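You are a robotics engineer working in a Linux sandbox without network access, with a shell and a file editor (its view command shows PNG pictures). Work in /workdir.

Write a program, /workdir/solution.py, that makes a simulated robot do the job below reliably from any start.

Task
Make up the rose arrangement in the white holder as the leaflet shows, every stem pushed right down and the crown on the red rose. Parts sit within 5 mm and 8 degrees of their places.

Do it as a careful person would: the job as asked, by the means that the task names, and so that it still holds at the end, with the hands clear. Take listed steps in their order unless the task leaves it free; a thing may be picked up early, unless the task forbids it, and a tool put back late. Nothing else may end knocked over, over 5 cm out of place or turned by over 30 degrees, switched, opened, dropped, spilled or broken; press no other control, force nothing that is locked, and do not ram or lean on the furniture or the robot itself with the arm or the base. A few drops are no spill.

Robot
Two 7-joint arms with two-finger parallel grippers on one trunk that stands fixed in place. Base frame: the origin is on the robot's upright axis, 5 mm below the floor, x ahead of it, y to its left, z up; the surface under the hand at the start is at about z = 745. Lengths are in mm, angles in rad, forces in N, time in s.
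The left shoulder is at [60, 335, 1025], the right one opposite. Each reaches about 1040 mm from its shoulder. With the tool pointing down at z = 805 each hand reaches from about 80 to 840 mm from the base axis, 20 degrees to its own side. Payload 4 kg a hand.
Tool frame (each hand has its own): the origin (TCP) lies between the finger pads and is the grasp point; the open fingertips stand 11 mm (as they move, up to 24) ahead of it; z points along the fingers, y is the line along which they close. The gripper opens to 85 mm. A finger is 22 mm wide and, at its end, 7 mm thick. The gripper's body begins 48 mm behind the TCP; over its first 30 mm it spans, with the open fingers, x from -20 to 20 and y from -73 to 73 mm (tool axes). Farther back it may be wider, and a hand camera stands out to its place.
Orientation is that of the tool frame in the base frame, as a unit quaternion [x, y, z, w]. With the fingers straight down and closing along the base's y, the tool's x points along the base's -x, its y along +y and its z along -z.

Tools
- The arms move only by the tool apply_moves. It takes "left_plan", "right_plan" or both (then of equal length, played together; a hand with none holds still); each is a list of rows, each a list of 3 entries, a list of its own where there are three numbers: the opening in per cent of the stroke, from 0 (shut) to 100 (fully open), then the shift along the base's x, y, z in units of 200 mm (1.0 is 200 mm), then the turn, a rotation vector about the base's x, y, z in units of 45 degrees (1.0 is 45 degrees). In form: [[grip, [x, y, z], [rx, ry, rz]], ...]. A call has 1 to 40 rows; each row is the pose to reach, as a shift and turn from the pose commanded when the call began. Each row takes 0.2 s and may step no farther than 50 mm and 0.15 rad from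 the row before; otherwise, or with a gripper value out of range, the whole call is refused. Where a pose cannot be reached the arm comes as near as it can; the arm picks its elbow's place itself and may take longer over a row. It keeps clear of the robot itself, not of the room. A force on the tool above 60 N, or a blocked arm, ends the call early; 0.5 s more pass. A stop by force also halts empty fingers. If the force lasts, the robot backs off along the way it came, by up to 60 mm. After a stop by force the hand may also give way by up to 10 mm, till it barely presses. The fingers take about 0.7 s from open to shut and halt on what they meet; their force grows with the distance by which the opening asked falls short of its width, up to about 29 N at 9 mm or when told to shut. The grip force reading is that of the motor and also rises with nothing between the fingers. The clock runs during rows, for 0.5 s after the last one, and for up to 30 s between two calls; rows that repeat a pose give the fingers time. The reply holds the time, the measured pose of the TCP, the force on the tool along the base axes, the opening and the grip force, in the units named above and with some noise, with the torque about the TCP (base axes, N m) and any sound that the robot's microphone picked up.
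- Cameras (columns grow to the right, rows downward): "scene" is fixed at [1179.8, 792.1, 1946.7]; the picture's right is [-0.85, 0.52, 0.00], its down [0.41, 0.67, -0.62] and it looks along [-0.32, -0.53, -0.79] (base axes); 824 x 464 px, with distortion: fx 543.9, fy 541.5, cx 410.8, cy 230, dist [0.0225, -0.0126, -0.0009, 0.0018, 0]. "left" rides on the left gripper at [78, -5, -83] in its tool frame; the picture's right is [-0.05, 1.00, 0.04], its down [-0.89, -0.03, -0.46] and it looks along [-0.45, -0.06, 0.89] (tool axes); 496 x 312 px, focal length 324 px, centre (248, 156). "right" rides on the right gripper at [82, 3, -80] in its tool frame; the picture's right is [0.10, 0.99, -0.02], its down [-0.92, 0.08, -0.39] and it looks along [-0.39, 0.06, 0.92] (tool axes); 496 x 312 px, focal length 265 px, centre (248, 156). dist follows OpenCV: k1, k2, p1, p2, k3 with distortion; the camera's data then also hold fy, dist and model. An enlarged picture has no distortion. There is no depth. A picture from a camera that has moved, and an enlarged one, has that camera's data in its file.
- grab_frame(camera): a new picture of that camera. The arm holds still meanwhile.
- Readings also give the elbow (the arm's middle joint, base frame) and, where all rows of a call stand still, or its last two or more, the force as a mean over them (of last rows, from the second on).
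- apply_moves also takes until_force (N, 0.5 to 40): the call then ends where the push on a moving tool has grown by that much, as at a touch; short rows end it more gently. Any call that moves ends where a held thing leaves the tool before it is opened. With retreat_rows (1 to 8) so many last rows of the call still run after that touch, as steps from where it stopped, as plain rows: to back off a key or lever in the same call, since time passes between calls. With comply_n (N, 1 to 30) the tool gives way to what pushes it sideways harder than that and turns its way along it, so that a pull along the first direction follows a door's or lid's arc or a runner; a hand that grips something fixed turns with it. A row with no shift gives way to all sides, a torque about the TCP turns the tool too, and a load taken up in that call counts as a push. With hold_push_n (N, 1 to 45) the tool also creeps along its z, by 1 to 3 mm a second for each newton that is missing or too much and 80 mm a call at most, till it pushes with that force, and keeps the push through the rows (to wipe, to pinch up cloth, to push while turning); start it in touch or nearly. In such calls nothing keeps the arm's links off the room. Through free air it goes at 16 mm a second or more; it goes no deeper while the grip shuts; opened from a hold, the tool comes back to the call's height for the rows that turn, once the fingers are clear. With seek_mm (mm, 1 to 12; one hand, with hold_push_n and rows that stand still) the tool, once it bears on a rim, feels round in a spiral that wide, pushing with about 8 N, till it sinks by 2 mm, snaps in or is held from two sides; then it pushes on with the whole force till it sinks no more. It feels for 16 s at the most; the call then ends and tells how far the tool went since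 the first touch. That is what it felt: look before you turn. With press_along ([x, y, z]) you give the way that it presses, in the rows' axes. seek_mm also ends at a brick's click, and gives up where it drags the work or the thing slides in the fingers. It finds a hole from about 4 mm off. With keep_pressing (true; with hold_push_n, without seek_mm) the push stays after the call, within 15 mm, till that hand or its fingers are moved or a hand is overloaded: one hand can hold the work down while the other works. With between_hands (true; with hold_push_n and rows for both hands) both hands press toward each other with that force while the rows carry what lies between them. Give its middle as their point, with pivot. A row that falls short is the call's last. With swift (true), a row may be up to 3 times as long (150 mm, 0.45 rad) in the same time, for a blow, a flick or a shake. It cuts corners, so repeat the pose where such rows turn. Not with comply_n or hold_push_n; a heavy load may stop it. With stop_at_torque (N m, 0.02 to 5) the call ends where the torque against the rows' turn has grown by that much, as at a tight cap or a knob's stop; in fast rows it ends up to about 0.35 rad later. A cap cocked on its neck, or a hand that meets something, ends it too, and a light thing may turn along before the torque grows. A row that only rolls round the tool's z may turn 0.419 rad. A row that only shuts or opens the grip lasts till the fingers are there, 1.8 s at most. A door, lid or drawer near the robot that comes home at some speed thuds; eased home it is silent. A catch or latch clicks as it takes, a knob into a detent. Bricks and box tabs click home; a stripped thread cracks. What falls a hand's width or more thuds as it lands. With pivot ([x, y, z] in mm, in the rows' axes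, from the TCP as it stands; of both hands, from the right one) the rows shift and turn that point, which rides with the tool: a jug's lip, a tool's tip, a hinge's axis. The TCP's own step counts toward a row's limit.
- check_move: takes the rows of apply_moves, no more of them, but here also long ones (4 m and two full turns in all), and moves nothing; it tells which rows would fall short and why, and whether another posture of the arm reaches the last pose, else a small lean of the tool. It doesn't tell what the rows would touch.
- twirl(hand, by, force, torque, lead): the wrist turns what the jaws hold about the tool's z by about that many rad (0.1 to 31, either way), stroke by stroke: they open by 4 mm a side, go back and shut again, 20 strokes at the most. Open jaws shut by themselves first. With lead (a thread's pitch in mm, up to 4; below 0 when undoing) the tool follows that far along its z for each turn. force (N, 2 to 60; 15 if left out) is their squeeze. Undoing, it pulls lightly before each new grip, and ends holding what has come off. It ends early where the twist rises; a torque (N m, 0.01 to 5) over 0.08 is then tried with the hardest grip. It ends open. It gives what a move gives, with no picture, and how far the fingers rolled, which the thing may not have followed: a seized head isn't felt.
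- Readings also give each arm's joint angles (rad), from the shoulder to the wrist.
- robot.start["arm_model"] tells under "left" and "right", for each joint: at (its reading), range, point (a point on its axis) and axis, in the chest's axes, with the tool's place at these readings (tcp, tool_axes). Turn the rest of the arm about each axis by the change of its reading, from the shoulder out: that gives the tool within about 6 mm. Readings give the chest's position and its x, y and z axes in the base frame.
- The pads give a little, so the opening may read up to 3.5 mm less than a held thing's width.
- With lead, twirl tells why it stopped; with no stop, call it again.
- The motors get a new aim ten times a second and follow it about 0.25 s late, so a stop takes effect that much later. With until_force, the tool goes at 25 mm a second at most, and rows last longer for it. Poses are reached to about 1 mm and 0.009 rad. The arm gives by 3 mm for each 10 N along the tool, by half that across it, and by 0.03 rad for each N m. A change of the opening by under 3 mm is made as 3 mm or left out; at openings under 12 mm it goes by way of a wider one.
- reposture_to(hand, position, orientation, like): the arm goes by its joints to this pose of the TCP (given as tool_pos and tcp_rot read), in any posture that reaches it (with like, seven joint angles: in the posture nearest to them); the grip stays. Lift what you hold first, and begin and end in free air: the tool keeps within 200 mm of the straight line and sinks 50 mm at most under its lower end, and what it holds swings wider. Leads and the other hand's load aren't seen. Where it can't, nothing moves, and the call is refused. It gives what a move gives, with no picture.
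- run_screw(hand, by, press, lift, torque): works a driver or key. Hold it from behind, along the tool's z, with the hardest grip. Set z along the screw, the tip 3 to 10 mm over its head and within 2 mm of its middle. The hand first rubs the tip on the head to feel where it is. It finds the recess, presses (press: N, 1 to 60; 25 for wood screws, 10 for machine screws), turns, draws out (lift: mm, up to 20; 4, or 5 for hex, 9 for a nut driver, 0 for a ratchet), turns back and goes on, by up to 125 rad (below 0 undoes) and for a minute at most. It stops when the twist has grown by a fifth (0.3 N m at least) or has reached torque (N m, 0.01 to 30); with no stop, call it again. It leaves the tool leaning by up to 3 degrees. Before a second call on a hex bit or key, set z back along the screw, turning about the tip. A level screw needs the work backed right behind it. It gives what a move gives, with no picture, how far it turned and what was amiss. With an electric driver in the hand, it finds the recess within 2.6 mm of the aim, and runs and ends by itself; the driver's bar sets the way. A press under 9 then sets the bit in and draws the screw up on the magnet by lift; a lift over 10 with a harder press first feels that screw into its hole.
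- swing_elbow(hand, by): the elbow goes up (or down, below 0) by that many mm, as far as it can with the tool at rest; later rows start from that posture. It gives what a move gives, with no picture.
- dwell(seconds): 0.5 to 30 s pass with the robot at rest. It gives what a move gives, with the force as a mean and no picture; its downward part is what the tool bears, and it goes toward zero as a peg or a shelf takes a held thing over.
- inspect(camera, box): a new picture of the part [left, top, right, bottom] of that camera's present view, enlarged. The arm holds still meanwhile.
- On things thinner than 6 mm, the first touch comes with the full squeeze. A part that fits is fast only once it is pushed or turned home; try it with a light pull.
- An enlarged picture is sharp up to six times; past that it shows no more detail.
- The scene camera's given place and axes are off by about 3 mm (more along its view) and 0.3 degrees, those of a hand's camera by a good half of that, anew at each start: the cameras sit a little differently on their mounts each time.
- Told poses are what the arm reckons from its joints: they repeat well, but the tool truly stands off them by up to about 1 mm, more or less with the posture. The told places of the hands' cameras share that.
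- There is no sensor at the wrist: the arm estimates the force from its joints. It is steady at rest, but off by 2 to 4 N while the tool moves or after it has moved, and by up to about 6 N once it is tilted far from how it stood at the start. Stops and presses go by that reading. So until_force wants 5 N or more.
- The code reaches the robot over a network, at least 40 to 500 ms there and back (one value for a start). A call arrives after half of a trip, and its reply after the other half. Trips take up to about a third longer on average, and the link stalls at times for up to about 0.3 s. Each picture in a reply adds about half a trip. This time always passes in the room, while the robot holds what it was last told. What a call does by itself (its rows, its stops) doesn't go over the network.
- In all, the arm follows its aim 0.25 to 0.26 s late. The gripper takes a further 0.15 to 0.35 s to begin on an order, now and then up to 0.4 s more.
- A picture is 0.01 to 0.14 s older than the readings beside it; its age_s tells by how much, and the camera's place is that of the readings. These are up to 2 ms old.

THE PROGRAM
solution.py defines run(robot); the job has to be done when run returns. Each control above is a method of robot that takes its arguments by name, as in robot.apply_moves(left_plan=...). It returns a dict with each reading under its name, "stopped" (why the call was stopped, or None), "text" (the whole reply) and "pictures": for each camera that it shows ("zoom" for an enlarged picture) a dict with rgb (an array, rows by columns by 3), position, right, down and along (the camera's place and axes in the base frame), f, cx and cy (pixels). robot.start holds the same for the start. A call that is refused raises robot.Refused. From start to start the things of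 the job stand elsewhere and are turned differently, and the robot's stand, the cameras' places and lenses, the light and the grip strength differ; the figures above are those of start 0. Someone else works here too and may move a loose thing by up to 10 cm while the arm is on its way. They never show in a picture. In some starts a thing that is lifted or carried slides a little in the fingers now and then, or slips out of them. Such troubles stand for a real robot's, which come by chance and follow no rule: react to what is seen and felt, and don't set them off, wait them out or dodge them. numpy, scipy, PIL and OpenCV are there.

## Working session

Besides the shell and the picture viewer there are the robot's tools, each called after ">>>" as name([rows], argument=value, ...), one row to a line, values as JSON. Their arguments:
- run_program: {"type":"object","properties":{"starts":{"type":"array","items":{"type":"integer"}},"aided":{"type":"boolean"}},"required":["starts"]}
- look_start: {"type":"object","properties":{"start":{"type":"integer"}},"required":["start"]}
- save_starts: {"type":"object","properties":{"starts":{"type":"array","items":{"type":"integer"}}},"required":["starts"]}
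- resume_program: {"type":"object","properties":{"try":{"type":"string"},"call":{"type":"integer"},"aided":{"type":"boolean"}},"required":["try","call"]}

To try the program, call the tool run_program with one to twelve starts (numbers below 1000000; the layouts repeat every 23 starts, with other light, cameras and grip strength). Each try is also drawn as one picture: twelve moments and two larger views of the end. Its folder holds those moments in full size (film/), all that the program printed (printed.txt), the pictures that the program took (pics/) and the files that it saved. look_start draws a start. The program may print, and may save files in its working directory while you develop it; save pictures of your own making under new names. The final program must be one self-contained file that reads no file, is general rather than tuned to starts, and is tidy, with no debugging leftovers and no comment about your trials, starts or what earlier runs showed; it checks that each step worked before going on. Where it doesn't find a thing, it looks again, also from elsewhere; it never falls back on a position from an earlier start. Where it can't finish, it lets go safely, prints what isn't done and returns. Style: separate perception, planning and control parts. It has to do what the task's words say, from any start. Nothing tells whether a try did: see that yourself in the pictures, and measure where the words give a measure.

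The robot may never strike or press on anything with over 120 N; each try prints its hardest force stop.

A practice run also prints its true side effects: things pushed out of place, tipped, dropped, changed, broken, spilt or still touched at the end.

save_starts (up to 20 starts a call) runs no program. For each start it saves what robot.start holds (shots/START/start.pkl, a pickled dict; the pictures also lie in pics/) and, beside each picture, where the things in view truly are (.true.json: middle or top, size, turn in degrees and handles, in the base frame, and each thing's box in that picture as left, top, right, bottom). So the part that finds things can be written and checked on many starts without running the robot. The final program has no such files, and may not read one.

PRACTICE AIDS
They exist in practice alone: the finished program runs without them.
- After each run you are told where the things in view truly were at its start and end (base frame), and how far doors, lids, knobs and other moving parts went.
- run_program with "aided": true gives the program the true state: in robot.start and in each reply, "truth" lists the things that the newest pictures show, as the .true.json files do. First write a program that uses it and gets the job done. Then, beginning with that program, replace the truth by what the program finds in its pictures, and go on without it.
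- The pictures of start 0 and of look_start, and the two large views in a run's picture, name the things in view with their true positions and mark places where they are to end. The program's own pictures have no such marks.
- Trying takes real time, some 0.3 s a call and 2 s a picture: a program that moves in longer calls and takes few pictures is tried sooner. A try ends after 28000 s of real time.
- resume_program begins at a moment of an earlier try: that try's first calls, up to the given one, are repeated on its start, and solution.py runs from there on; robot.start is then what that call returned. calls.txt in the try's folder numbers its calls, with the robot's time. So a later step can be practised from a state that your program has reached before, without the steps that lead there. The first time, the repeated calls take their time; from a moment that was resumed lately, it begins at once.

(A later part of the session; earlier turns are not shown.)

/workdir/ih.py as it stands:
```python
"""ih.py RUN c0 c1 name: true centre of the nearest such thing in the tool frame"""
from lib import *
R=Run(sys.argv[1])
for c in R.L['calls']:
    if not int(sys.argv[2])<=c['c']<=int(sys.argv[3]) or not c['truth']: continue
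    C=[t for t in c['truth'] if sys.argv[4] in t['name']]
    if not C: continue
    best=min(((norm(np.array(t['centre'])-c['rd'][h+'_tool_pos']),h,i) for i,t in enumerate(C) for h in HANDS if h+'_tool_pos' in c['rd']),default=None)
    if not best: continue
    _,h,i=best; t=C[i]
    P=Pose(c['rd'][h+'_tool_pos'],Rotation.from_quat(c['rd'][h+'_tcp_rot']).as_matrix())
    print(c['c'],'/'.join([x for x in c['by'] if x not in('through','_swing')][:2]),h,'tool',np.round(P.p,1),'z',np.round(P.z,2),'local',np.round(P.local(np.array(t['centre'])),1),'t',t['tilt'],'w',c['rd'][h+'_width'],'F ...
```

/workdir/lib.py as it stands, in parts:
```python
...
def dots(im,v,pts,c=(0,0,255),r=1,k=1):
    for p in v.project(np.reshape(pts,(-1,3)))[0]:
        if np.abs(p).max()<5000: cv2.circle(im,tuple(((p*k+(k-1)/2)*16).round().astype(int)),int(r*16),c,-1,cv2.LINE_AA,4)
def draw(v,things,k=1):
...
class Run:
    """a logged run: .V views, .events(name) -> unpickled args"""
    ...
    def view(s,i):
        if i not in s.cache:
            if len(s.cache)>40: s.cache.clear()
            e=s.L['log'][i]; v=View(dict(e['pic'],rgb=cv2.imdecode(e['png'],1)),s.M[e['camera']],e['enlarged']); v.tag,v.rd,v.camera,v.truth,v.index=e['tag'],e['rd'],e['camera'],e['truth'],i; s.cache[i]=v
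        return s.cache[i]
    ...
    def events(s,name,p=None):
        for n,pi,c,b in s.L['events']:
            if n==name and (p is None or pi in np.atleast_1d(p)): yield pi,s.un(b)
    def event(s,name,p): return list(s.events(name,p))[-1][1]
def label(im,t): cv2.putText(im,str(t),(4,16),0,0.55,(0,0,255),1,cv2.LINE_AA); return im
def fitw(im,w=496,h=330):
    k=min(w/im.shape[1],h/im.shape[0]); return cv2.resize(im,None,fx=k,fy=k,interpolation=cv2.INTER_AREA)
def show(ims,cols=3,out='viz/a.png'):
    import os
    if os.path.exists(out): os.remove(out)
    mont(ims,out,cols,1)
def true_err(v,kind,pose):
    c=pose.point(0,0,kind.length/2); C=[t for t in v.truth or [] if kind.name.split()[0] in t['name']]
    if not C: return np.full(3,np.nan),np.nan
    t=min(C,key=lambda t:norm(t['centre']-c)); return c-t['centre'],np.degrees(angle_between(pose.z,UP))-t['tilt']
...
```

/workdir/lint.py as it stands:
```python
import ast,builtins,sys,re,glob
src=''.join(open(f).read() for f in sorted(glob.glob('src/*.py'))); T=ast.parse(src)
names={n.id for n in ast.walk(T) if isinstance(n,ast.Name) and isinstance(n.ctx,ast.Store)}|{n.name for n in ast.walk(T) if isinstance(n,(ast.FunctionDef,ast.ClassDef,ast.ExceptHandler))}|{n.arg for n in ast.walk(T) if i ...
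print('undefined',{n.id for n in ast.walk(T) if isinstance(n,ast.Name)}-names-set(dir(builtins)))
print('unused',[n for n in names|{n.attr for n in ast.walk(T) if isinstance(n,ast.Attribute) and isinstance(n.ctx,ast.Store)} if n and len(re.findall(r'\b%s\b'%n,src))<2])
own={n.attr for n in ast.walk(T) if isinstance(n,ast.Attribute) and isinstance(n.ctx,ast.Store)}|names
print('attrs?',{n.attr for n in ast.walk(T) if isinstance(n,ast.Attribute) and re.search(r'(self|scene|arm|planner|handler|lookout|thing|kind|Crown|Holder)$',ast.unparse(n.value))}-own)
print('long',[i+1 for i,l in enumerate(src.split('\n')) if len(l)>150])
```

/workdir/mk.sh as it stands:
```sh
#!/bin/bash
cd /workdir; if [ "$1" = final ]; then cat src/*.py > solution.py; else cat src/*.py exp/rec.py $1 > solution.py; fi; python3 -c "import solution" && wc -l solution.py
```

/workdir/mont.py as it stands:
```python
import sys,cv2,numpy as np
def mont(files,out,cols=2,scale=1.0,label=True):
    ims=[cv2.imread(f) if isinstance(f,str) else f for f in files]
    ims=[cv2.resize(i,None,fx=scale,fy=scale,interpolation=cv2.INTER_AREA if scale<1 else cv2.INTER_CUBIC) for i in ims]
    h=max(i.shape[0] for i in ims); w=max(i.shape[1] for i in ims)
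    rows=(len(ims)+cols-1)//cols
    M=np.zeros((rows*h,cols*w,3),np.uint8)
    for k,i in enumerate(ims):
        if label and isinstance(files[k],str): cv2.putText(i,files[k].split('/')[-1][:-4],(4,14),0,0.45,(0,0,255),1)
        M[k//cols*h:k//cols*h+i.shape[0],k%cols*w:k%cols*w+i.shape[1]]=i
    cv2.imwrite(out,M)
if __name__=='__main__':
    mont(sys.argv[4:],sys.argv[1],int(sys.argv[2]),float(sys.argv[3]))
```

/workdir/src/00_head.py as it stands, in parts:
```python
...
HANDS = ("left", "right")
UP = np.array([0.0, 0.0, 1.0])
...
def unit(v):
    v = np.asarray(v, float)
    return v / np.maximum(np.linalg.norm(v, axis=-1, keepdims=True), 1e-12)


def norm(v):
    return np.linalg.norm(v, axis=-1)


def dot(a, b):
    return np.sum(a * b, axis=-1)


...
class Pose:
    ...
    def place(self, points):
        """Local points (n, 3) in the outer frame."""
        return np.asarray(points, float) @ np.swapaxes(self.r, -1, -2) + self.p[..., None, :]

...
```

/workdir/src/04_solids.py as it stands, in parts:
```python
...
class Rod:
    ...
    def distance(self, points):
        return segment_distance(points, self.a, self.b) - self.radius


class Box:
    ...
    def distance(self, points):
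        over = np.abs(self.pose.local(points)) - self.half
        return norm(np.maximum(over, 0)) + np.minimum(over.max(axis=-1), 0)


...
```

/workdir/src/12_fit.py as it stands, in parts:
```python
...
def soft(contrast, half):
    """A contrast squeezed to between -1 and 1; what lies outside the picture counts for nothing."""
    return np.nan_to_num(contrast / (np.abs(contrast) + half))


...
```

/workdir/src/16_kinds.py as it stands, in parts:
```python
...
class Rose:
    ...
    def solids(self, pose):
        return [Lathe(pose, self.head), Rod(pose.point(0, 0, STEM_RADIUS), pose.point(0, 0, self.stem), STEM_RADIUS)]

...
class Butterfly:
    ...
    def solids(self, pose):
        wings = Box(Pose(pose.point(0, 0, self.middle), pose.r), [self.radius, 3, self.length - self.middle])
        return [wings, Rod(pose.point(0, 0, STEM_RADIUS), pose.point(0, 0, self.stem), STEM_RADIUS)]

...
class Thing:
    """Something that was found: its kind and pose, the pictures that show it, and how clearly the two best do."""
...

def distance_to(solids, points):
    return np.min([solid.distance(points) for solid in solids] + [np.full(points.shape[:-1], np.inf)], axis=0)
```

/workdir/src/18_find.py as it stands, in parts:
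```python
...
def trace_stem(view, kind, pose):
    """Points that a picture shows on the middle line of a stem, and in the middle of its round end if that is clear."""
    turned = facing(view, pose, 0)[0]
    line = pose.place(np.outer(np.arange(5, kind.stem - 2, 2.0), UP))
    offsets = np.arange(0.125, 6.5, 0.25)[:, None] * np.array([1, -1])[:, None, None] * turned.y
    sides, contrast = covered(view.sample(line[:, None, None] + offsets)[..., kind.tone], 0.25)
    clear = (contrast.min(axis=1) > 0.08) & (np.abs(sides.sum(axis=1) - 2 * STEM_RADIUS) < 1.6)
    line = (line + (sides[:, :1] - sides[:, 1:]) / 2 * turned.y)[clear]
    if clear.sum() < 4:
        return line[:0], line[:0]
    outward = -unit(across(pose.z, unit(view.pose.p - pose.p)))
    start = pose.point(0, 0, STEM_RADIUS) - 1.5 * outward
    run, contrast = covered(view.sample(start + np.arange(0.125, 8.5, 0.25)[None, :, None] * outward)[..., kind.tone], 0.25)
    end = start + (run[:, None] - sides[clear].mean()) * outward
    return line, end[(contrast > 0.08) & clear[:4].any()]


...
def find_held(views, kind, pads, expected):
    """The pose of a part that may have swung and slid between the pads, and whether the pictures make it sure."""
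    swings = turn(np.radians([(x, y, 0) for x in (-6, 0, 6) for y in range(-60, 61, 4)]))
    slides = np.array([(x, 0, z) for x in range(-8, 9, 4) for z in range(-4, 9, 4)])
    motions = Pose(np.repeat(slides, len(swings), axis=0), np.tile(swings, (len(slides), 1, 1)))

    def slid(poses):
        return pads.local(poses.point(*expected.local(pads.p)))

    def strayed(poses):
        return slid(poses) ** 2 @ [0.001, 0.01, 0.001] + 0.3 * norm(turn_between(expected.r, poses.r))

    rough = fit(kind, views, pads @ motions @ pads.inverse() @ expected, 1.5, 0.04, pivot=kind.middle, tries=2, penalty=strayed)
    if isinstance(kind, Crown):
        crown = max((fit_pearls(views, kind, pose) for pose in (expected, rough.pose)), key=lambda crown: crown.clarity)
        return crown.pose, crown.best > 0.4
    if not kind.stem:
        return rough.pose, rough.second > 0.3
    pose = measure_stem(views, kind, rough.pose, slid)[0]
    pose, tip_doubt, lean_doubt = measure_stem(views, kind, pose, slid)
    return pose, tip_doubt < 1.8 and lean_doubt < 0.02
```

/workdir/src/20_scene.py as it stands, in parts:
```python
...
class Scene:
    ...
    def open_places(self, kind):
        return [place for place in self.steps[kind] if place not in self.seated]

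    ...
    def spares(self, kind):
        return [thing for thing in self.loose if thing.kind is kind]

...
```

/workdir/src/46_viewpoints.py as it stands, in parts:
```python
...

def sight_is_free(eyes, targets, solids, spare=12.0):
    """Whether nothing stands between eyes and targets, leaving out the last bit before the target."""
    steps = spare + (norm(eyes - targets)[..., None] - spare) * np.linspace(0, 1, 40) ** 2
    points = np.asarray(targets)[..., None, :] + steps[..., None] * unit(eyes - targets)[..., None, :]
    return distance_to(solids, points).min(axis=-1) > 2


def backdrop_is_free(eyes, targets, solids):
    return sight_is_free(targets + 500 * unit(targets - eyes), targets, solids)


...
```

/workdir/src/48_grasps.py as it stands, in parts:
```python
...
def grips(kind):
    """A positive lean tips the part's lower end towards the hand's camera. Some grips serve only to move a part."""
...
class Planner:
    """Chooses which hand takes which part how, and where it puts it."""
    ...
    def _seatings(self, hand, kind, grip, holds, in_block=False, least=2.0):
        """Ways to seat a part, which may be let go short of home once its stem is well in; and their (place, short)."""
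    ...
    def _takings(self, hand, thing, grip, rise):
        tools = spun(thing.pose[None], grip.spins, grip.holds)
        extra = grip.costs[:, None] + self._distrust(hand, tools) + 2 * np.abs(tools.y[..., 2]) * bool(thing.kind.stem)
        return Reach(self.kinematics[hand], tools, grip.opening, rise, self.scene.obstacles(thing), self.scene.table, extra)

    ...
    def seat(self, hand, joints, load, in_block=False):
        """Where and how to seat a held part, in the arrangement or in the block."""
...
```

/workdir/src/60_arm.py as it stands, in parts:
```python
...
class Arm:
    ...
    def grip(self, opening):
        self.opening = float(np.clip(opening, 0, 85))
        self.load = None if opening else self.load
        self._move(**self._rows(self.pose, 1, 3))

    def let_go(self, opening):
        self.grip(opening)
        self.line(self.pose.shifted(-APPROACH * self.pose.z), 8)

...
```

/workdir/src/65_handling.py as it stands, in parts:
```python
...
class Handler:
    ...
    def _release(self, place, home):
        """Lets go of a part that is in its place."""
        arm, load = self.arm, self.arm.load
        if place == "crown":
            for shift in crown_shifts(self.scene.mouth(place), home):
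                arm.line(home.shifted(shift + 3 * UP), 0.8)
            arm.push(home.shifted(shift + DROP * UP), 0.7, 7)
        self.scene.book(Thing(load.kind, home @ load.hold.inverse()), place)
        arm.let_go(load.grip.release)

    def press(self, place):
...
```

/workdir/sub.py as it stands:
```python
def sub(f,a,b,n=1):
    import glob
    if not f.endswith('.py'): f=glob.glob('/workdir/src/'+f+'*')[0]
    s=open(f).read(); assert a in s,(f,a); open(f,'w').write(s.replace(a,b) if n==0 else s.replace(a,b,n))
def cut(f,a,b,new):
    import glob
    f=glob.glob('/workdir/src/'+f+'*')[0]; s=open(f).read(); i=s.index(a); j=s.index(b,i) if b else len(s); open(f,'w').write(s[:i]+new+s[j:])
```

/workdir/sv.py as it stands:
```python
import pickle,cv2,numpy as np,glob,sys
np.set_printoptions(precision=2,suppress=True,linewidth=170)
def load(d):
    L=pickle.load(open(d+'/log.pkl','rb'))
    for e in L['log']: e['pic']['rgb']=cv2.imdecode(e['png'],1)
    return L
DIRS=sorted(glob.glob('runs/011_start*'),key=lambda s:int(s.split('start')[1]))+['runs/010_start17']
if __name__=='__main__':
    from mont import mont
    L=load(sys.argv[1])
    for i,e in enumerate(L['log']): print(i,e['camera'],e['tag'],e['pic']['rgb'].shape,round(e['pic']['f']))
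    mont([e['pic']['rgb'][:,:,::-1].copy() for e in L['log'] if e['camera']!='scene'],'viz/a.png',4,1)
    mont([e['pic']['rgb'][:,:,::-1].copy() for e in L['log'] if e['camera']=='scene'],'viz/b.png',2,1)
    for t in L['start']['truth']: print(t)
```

View /workdir/viz/a.png

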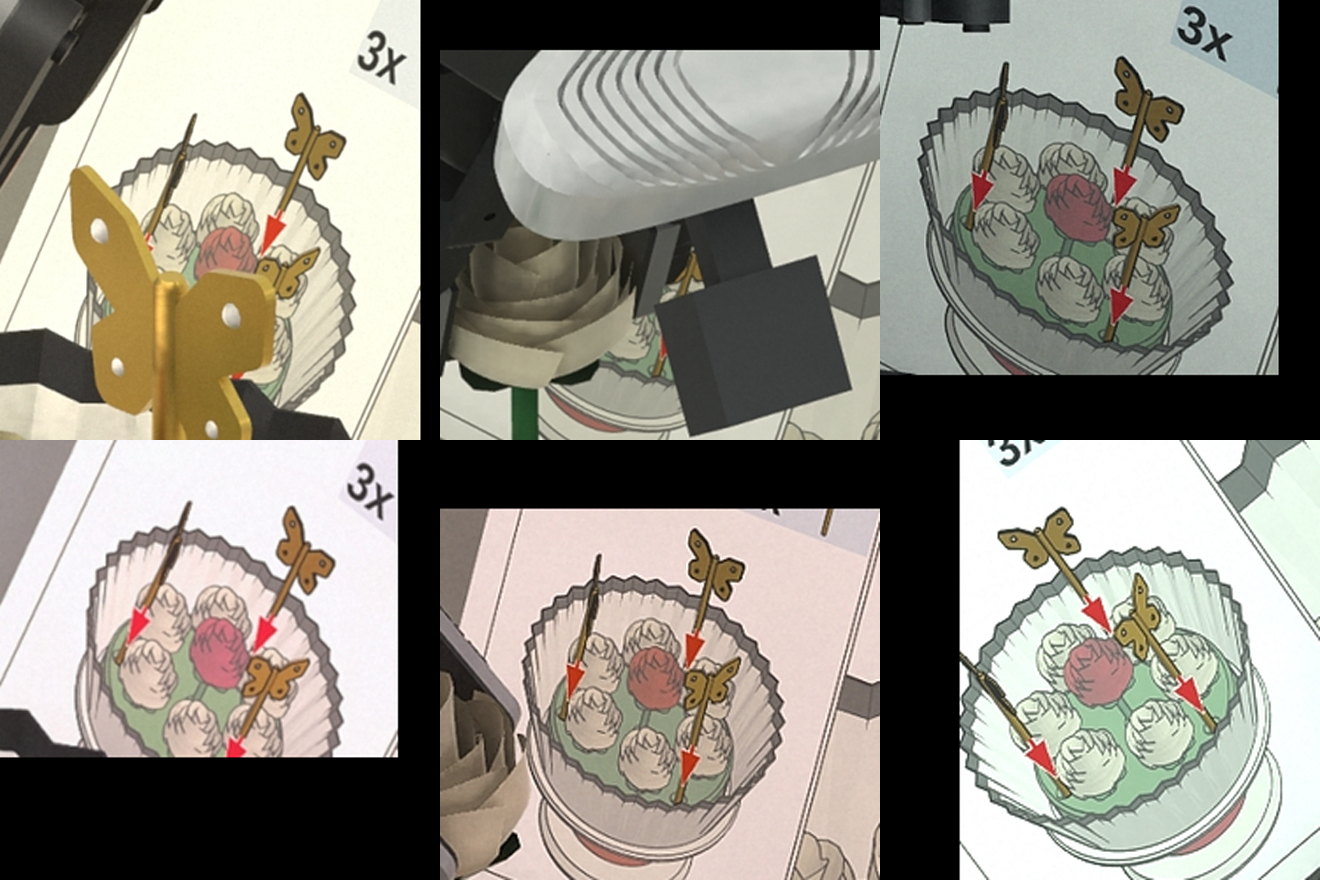

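```bash
cd /workdir && cat src/04_solids.py | head -30; cat > t_held.py <<'E'
from lib import *
import glob
from multiprocessing import Pool
def job(d):
    R=Run(d); out=[]
    for p,ev in R.events('find_held'):
        V,k,pads,ex=ev[:4]
        if k.name[:3] not in sys.argv[2]: continue
        pose,sure=find_held(V,k,pads,ex); e,dt=true_err(V[0],k,pose)
        out.append((d[5:],p,len(V),bool(sure),e,dt,norm(pose.p-ex.p)))
    return out
if __name__=='__main__':
    with Pool(2) as P: A=sum(P.map(job,sorted(glob.glob('runs/%s_start*'%sys.argv[1]))),[])
    for n in (2,3,4):
        B=[a for a in A if a[2]==n]; S=[a for a in B if a[3]]
        if S: print(n,len(B),'sure',len(S),'err pct',np.nanpercentile([norm(a[4]) for a in S],[50,90,100]).round(1))
    for a in A:
        if (norm(a[4])>5.5 or abs(a[5])>2.5): print(*a[:4],a[4].round(1),round(a[5],1),round(a[6],1))
E
time OMP_NUM_THREADS=1 python3 t_held.py '02[0134]' but | head -40
```

```text
def segment_distance(points, a, b):
    along = np.clip(dot(points - a, b - a) / np.maximum(dot(b - a, b - a), 1e-9), 0, 1)
    return norm(points - a - along[..., None] * (b - a))


class Rod:
    def __init__(self, a, b, radius):
        self.a, self.b, self.radius = a, b, radius
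        self.middle, self.extent = (a + b) / 2, norm(b - a) / 2 + radius

    def distance(self, points):
        return segment_distance(points, self.a, self.b) - self.radius


class Box:
    def __init__(self, pose, half):
        self.pose, self.half = pose, np.asarray(half, float)
        self.middle, self.extent = pose.p, norm(self.half)

    def distance(self, points):
        over = np.abs(self.pose.local(points)) - self.half
        return norm(np.maximum(over, 0)) + np.minimum(over.max(axis=-1), 0)


class Lathe:
    """A solid of revolution whose section is a convex polygon of (radius, height), anticlockwise."""

    def __init__(self, pose, section):
2 131 sure 117 err pct [ 1.2  2.6 24.6]
3 14 sure 14 err pct [1.8 4.2 8.2]
020_start64 117 2 False [2.6 9.8 9.8] 5.0 20.5
020_start64 118 3 True [ 3.6  3.5 -6.4] 1.5 8.5
020_start65 140 2 True [ 0.4  0.3 19.5] 0.3 6.0
020_start66 172 2 True [ 5.   0.2 -3.3] 0.6 2.1
021_start80 117 2 True [-0.9 -1.1 24.6] -0.7 2.3
021_start92 97 2 False [ 3.2  6.3 -0.3] 7.1 14.3
023_start86 91 2 False [ -0.7  -2.4 -10.5] 2.4 14.1
023_start91 120 2 False [ 0.9  6.4 -1.1] 5.0 15.5
024_start89 116 2 False [-0.2  8.5  2.9] 9.6 22.1
real	0m20.709s
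user	0m38.454s
sys	0m1.058s
```

```bash
cd /workdir && cat > hv.py <<'E'
from lib import *
ims=[]
for a in sys.argv[1:]:
    d,p=a.split(':'); R=Run(d); V,k,pads,ex=R.event('find_held',int(p))[:4]; pose,sure=find_held(V,k,pads,ex)
    print(a,sure,true_err(V[0],k,pose)[0].round(1))
    for v in V:
        im=draw(v,[Thing(k,pose)]); T=trace_stem(v,k,pose); dots(im,v,T[0],(0,255,255)); dots(im,v,T[1],(255,255,255),2); ims.append(label(fitw(im,400,260),a))
show(ims,4)
E
python3 hv.py 020_65:140 021_80:117 020_66:172 023_86:91; python3 ih.py 021_80 480 490 butterfly | cut -c1-130
```

```text
020_65:140 True [ 0.4  0.3 19.5]
021_80:117 True [-0.9 -1.1 24.6]
020_66:172 True [ 5.   0.2 -3.3]
023_86:91 False [ -0.7  -2.4 -10.5]
480 grip/_grasp right tool [ 584.3 -349.7  885.8] z [ 0.16  0.07 -0.98] local [-7.1  0.5 61.6] t 4 w 5.3 F [0.6, 0.2, 1.5]
481 line/take right tool [ 587.1 -354.4  886.5] z [ 0.14  0.11 -0.98] local [-8.2  0.5 62. ] t 2 w 5.3 F [0.2, 0.3, 0.5]
482 line/take right tool [ 586.5 -354.5  941.2] z [ 0.14  0.11 -0.98] local [-12.4   0.4  85.4] t 2 w 3.1 F [-0.3, -0.9, -1.3]
483 line/travel right tool [ 586.5 -354.4  953.6] z [ 0.14  0.11 -0.98] local [-12.4   0.5  84.7] t 2 w 3.1 F [0.7, -0.4, -1.0]
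484 travel/_travel right tool [ 744.3 -230.9 1029. ] z [ 0.17  0.05 -0.98] local [-12.6  -0.4  85.1] t 2 w 2.9 F [-0.4, -0.5, -0.8
487 travel/_travel right tool [ 660.3 -169.4 1123. ] z [ 0.2  -0.03 -0.98] local [-13.4  -2.8  85. ] t 3 w 2.9 F [1.1, -0.5, 0.3]
488 travel/_travel right tool [ 693.1 -172.8 1048.7] z [ 0.19  0.07 -0.98] local [-13.3  -0.   84.8] t 0 w 2.9 F [-0.1, 0.7, 0.7]
490 push/travel right tool [ 693.  -172.8 1001. ] z [ 0.19  0.07 -0.98] local [-13.1  -0.1  85.1] t 0 w 2.9 F [0.5, 0.0, 3.3]
```

View /workdir/viz/a.png

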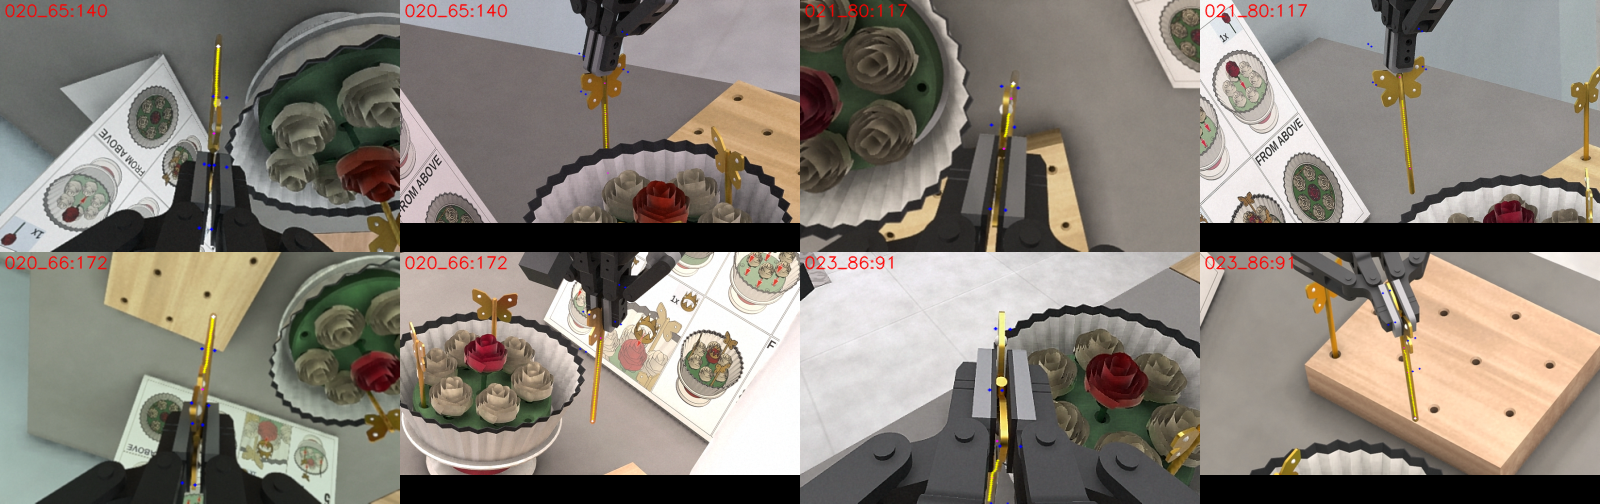

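```bash
cd /workdir && OMP_NUM_THREADS=1 python3 t_held.py '02[0134]' cre,red,cro,fri | head; python3 - <<'E'
from sub import *
cut('46','def sight_is_free','def backdrop_is_free','')
cut('16','\n\ndef distance_to',None,'')
s=open('src/04_solids.py').read()
s+='''

def distance_to(solids, points):
    return np.min([solid.distance(points) for solid in solids] + [np.full(points.shape[:-1], np.inf)], axis=0)


def sight_is_free(eyes, targets, solids, spare=12.0):
    """Whether nothing stands between eyes and targets, leaving out the last bit before the target."""
    steps = spare + (norm(eyes - targets)[..., None] - spare) * np.linspace(0, 1, 40) ** 2
    points = np.asarray(targets)[..., None, :] + steps[..., None] * unit(eyes - targets)[..., None, :]
    return distance_to(solids, points).min(axis=-1) > 2
'''
open('src/04_solids.py','w').write(s)
sub('18','''    line = (line + (sides[:, :1]''','''    clear &= sight_is_free(view.pose.p, line, kind.solids(pose)[:1], 3)
    line = (line + (sides[:, :1]''')
sub('18','''"""Points that a picture shows on the middle line of a stem, and in''','''"""Points that a picture shows on the middle line of a stem, past its head, and in''')
sub('18','''for z in range(-4, 9, 4)])
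''','''for z in range(-4, 9, 4)] + [-drop * pads.r[2] for drop in range(12, 29, 4)])
''')
sub('18','''        return slid(poses) ** 2 @ [0.001, 0.01, 0.001] + 0.3''','''        slide = slid(poses)
        return 0.2 * soft(dot(slide, slide), 150) + 0.01 * slide[:, 1] ** 2 + 0.3''')
E
OMP_NUM_THREADS=1 python3 t_held.py '02[0134]' but | head -30;  OMP_NUM_THREADS=1 python3 t_held.py '02[0134]' cre,red,cro,fri | head
```

```text
2 352 sure 221 err pct [0.9 1.4 3. ]
3 137 sure 129 err pct [0.9 1.6 3. ]
4 8 sure 8 err pct [1.4 2.8 3.4]
020_start65 234 2 True [-1.2  0.4  0.3] 2.8 1.9
021_start74 128 2 True [-1.3 -0.5  1.5] 2.8 1.3
021_start75 122 2 True [-1.1 -0.4 -0.4] 3.0 2.2
021_start77 32 2 False [-0.3 -1.   0.5] -3.2 1.0
021_start77 48 2 False [-2.7  1.1  0. ] 2.9 3.6
021_start80 135 2 True [ 0.1  0.5 -0.3] 3.2 0.9
021_start80 152 2 True [-1.5  0.1 -1.4] 6.8 4.9
2 131 sure 108 err pct [1.3 2.4 6.1]
3 14 sure 14 err pct [1.9 2.4 3.5]
020_start65 140 2 False [ 0.5 -0.5  5.5] 0.5 19.9
020_start66 172 2 True [ 5.2  0.3 -3.2] 0.2 1.7
021_start80 117 2 False [ 0.2  7.  11.6] 7.3 22.3
021_start92 97 2 False [ 2.9  5.7 -1.1] 8.2 14.9
023_start91 120 2 False [ 1.2  7.2 -1.1] 6.0 17.5
024_start88 117 2 False [-3.3  2.9  5.6] 4.8 11.1
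024_start89 116 2 False [0.1 9.2 3.1] 11.0 24.7
2 352 sure 216 err pct [0.9 1.4 3.1]
3 137 sure 129 err pct [0.9 1.6 2.9]
4 8 sure 8 err pct [1.1 2.6 3.4]
020_start65 234 2 True [-1.2  0.4  0.3] 2.8 1.9
021_start74 128 2 True [-1.3 -0.5  1.5] 2.8 1.3
021_start75 122 2 True [-1.2 -0.4 -0.4] 3.2 2.3
021_start77 32 2 False [-0.3 -1.1  0.5] -3.1 1.1
021_start77 48 2 False [-2.7  1.1  0. ] 2.9 3.6
021_start80 135 2 True [ 0.1  0.5 -0.3] 3.3 0.9
021_start80 152 2 True [-1.5  0.1 -1.4] 6.8 4.9
```

```bash
cd /workdir && python3 - <<'E'
from sub import *
sub('65','''        """Lets go of a part that is in its place."""''','''        """Lets go of a part that is in its place. A butterfly settles between barely open fingers, so that it doesn't tip."""''')
sub('65','''        arm.let_go(load.grip.release)
''','''        if load.kind is self.scene.butterfly:
            arm.grip(load.grip.width + 3.5)
        arm.let_go(load.grip.release)
''')
E
cat > t.py <<'E'
from t_far import *
import t_far
G=pickle.load(open('scenes/first.pkl','rb')); S,K=G[18]; S.holder.top=S.holder.top+[100,0,0]; S.ground=np.vstack([S.ground,S.foot])
for kind in (S.frill,S.cream,S.red):
    for pl in S.open_places(kind): S.seated[pl]=Thing(kind,S.seat(pl))
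    S.loose=[t for t in S.loose if t.kind is not kind]
P=Planner(S,K); print(S.leaflet.pose.p, distance_to(S.leaflet.solids(),S.holder.holes[7:]+80*UP))
for h in HANDS:
    for g in grips(S.butterfly)[:2]:
        r,ch=P._seatings(h,S.butterfly,g,g.holds)
        for pl in (7,8,9): print(h,pl,r.cost[:,[i for i,c in enumerate(ch) if c[0]==pl]].min(axis=1).round(1))
        for t in S.spares(S.butterfly): print('  take',P._takings(h,t,g,55*UP).cost.min(axis=1).round(1))
E
python3 t.py | head -30
```

```text
[ 899.75 -368.08 1030.23] [251.27 167.54 156.04]
left 7 [inf inf inf inf inf inf inf inf inf inf inf]
left 8 [0.2 0.  inf inf inf inf inf inf inf 0.1 0.1]
left 9 [inf inf inf inf inf inf inf inf inf inf inf]
  take [inf inf inf inf inf inf inf inf inf inf inf]
  take [inf inf inf inf inf inf inf inf inf inf inf]
  take [inf inf inf inf inf inf inf inf inf inf inf]
left 7 [0.1 0.4 0.4 0.6]
left 8 [0.1 0.1 0.1 0.5]
left 9 [inf inf inf inf]
  take [inf inf inf inf]
  take [inf inf inf inf]
  take [inf inf inf inf]
right 7 [0.2 0.2 0.  0.  inf inf inf 0.4 0.2 0.2 0.2]
right 8 [ 0.  0.  0.  0. inf inf inf  0.  0.  0.  0.]
right 9 [inf inf inf inf inf inf inf inf inf inf inf]
  take [inf 1.4 1.1 0.8 0.6 0.3 0.  0.3 0.6 inf inf]
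  take [inf 1.4 1.2 0.9 0.6 0.4 0.1 0.4 0.6 0.9 1.2]
  take [1.7 1.4 1.2 0.9 0.6 0.4 0.1 0.4 0.6 0.9 1.2]
right 7 [0.3 0.2 0.2 0.6]
right 8 [0.1 0.  0.  0.5]
right 9 [inf inf inf inf]
  take [inf inf inf inf]
  take [inf inf inf inf]
  take [2.7 2.1 1.5 1.8]
```

```bash
cd /workdir
./mk.sh && python3 lint.py | head
```

```text
2505 solution.py
undefined set()
unused ['__getitem__', '__matmul__']
attrs? set()
long []
```

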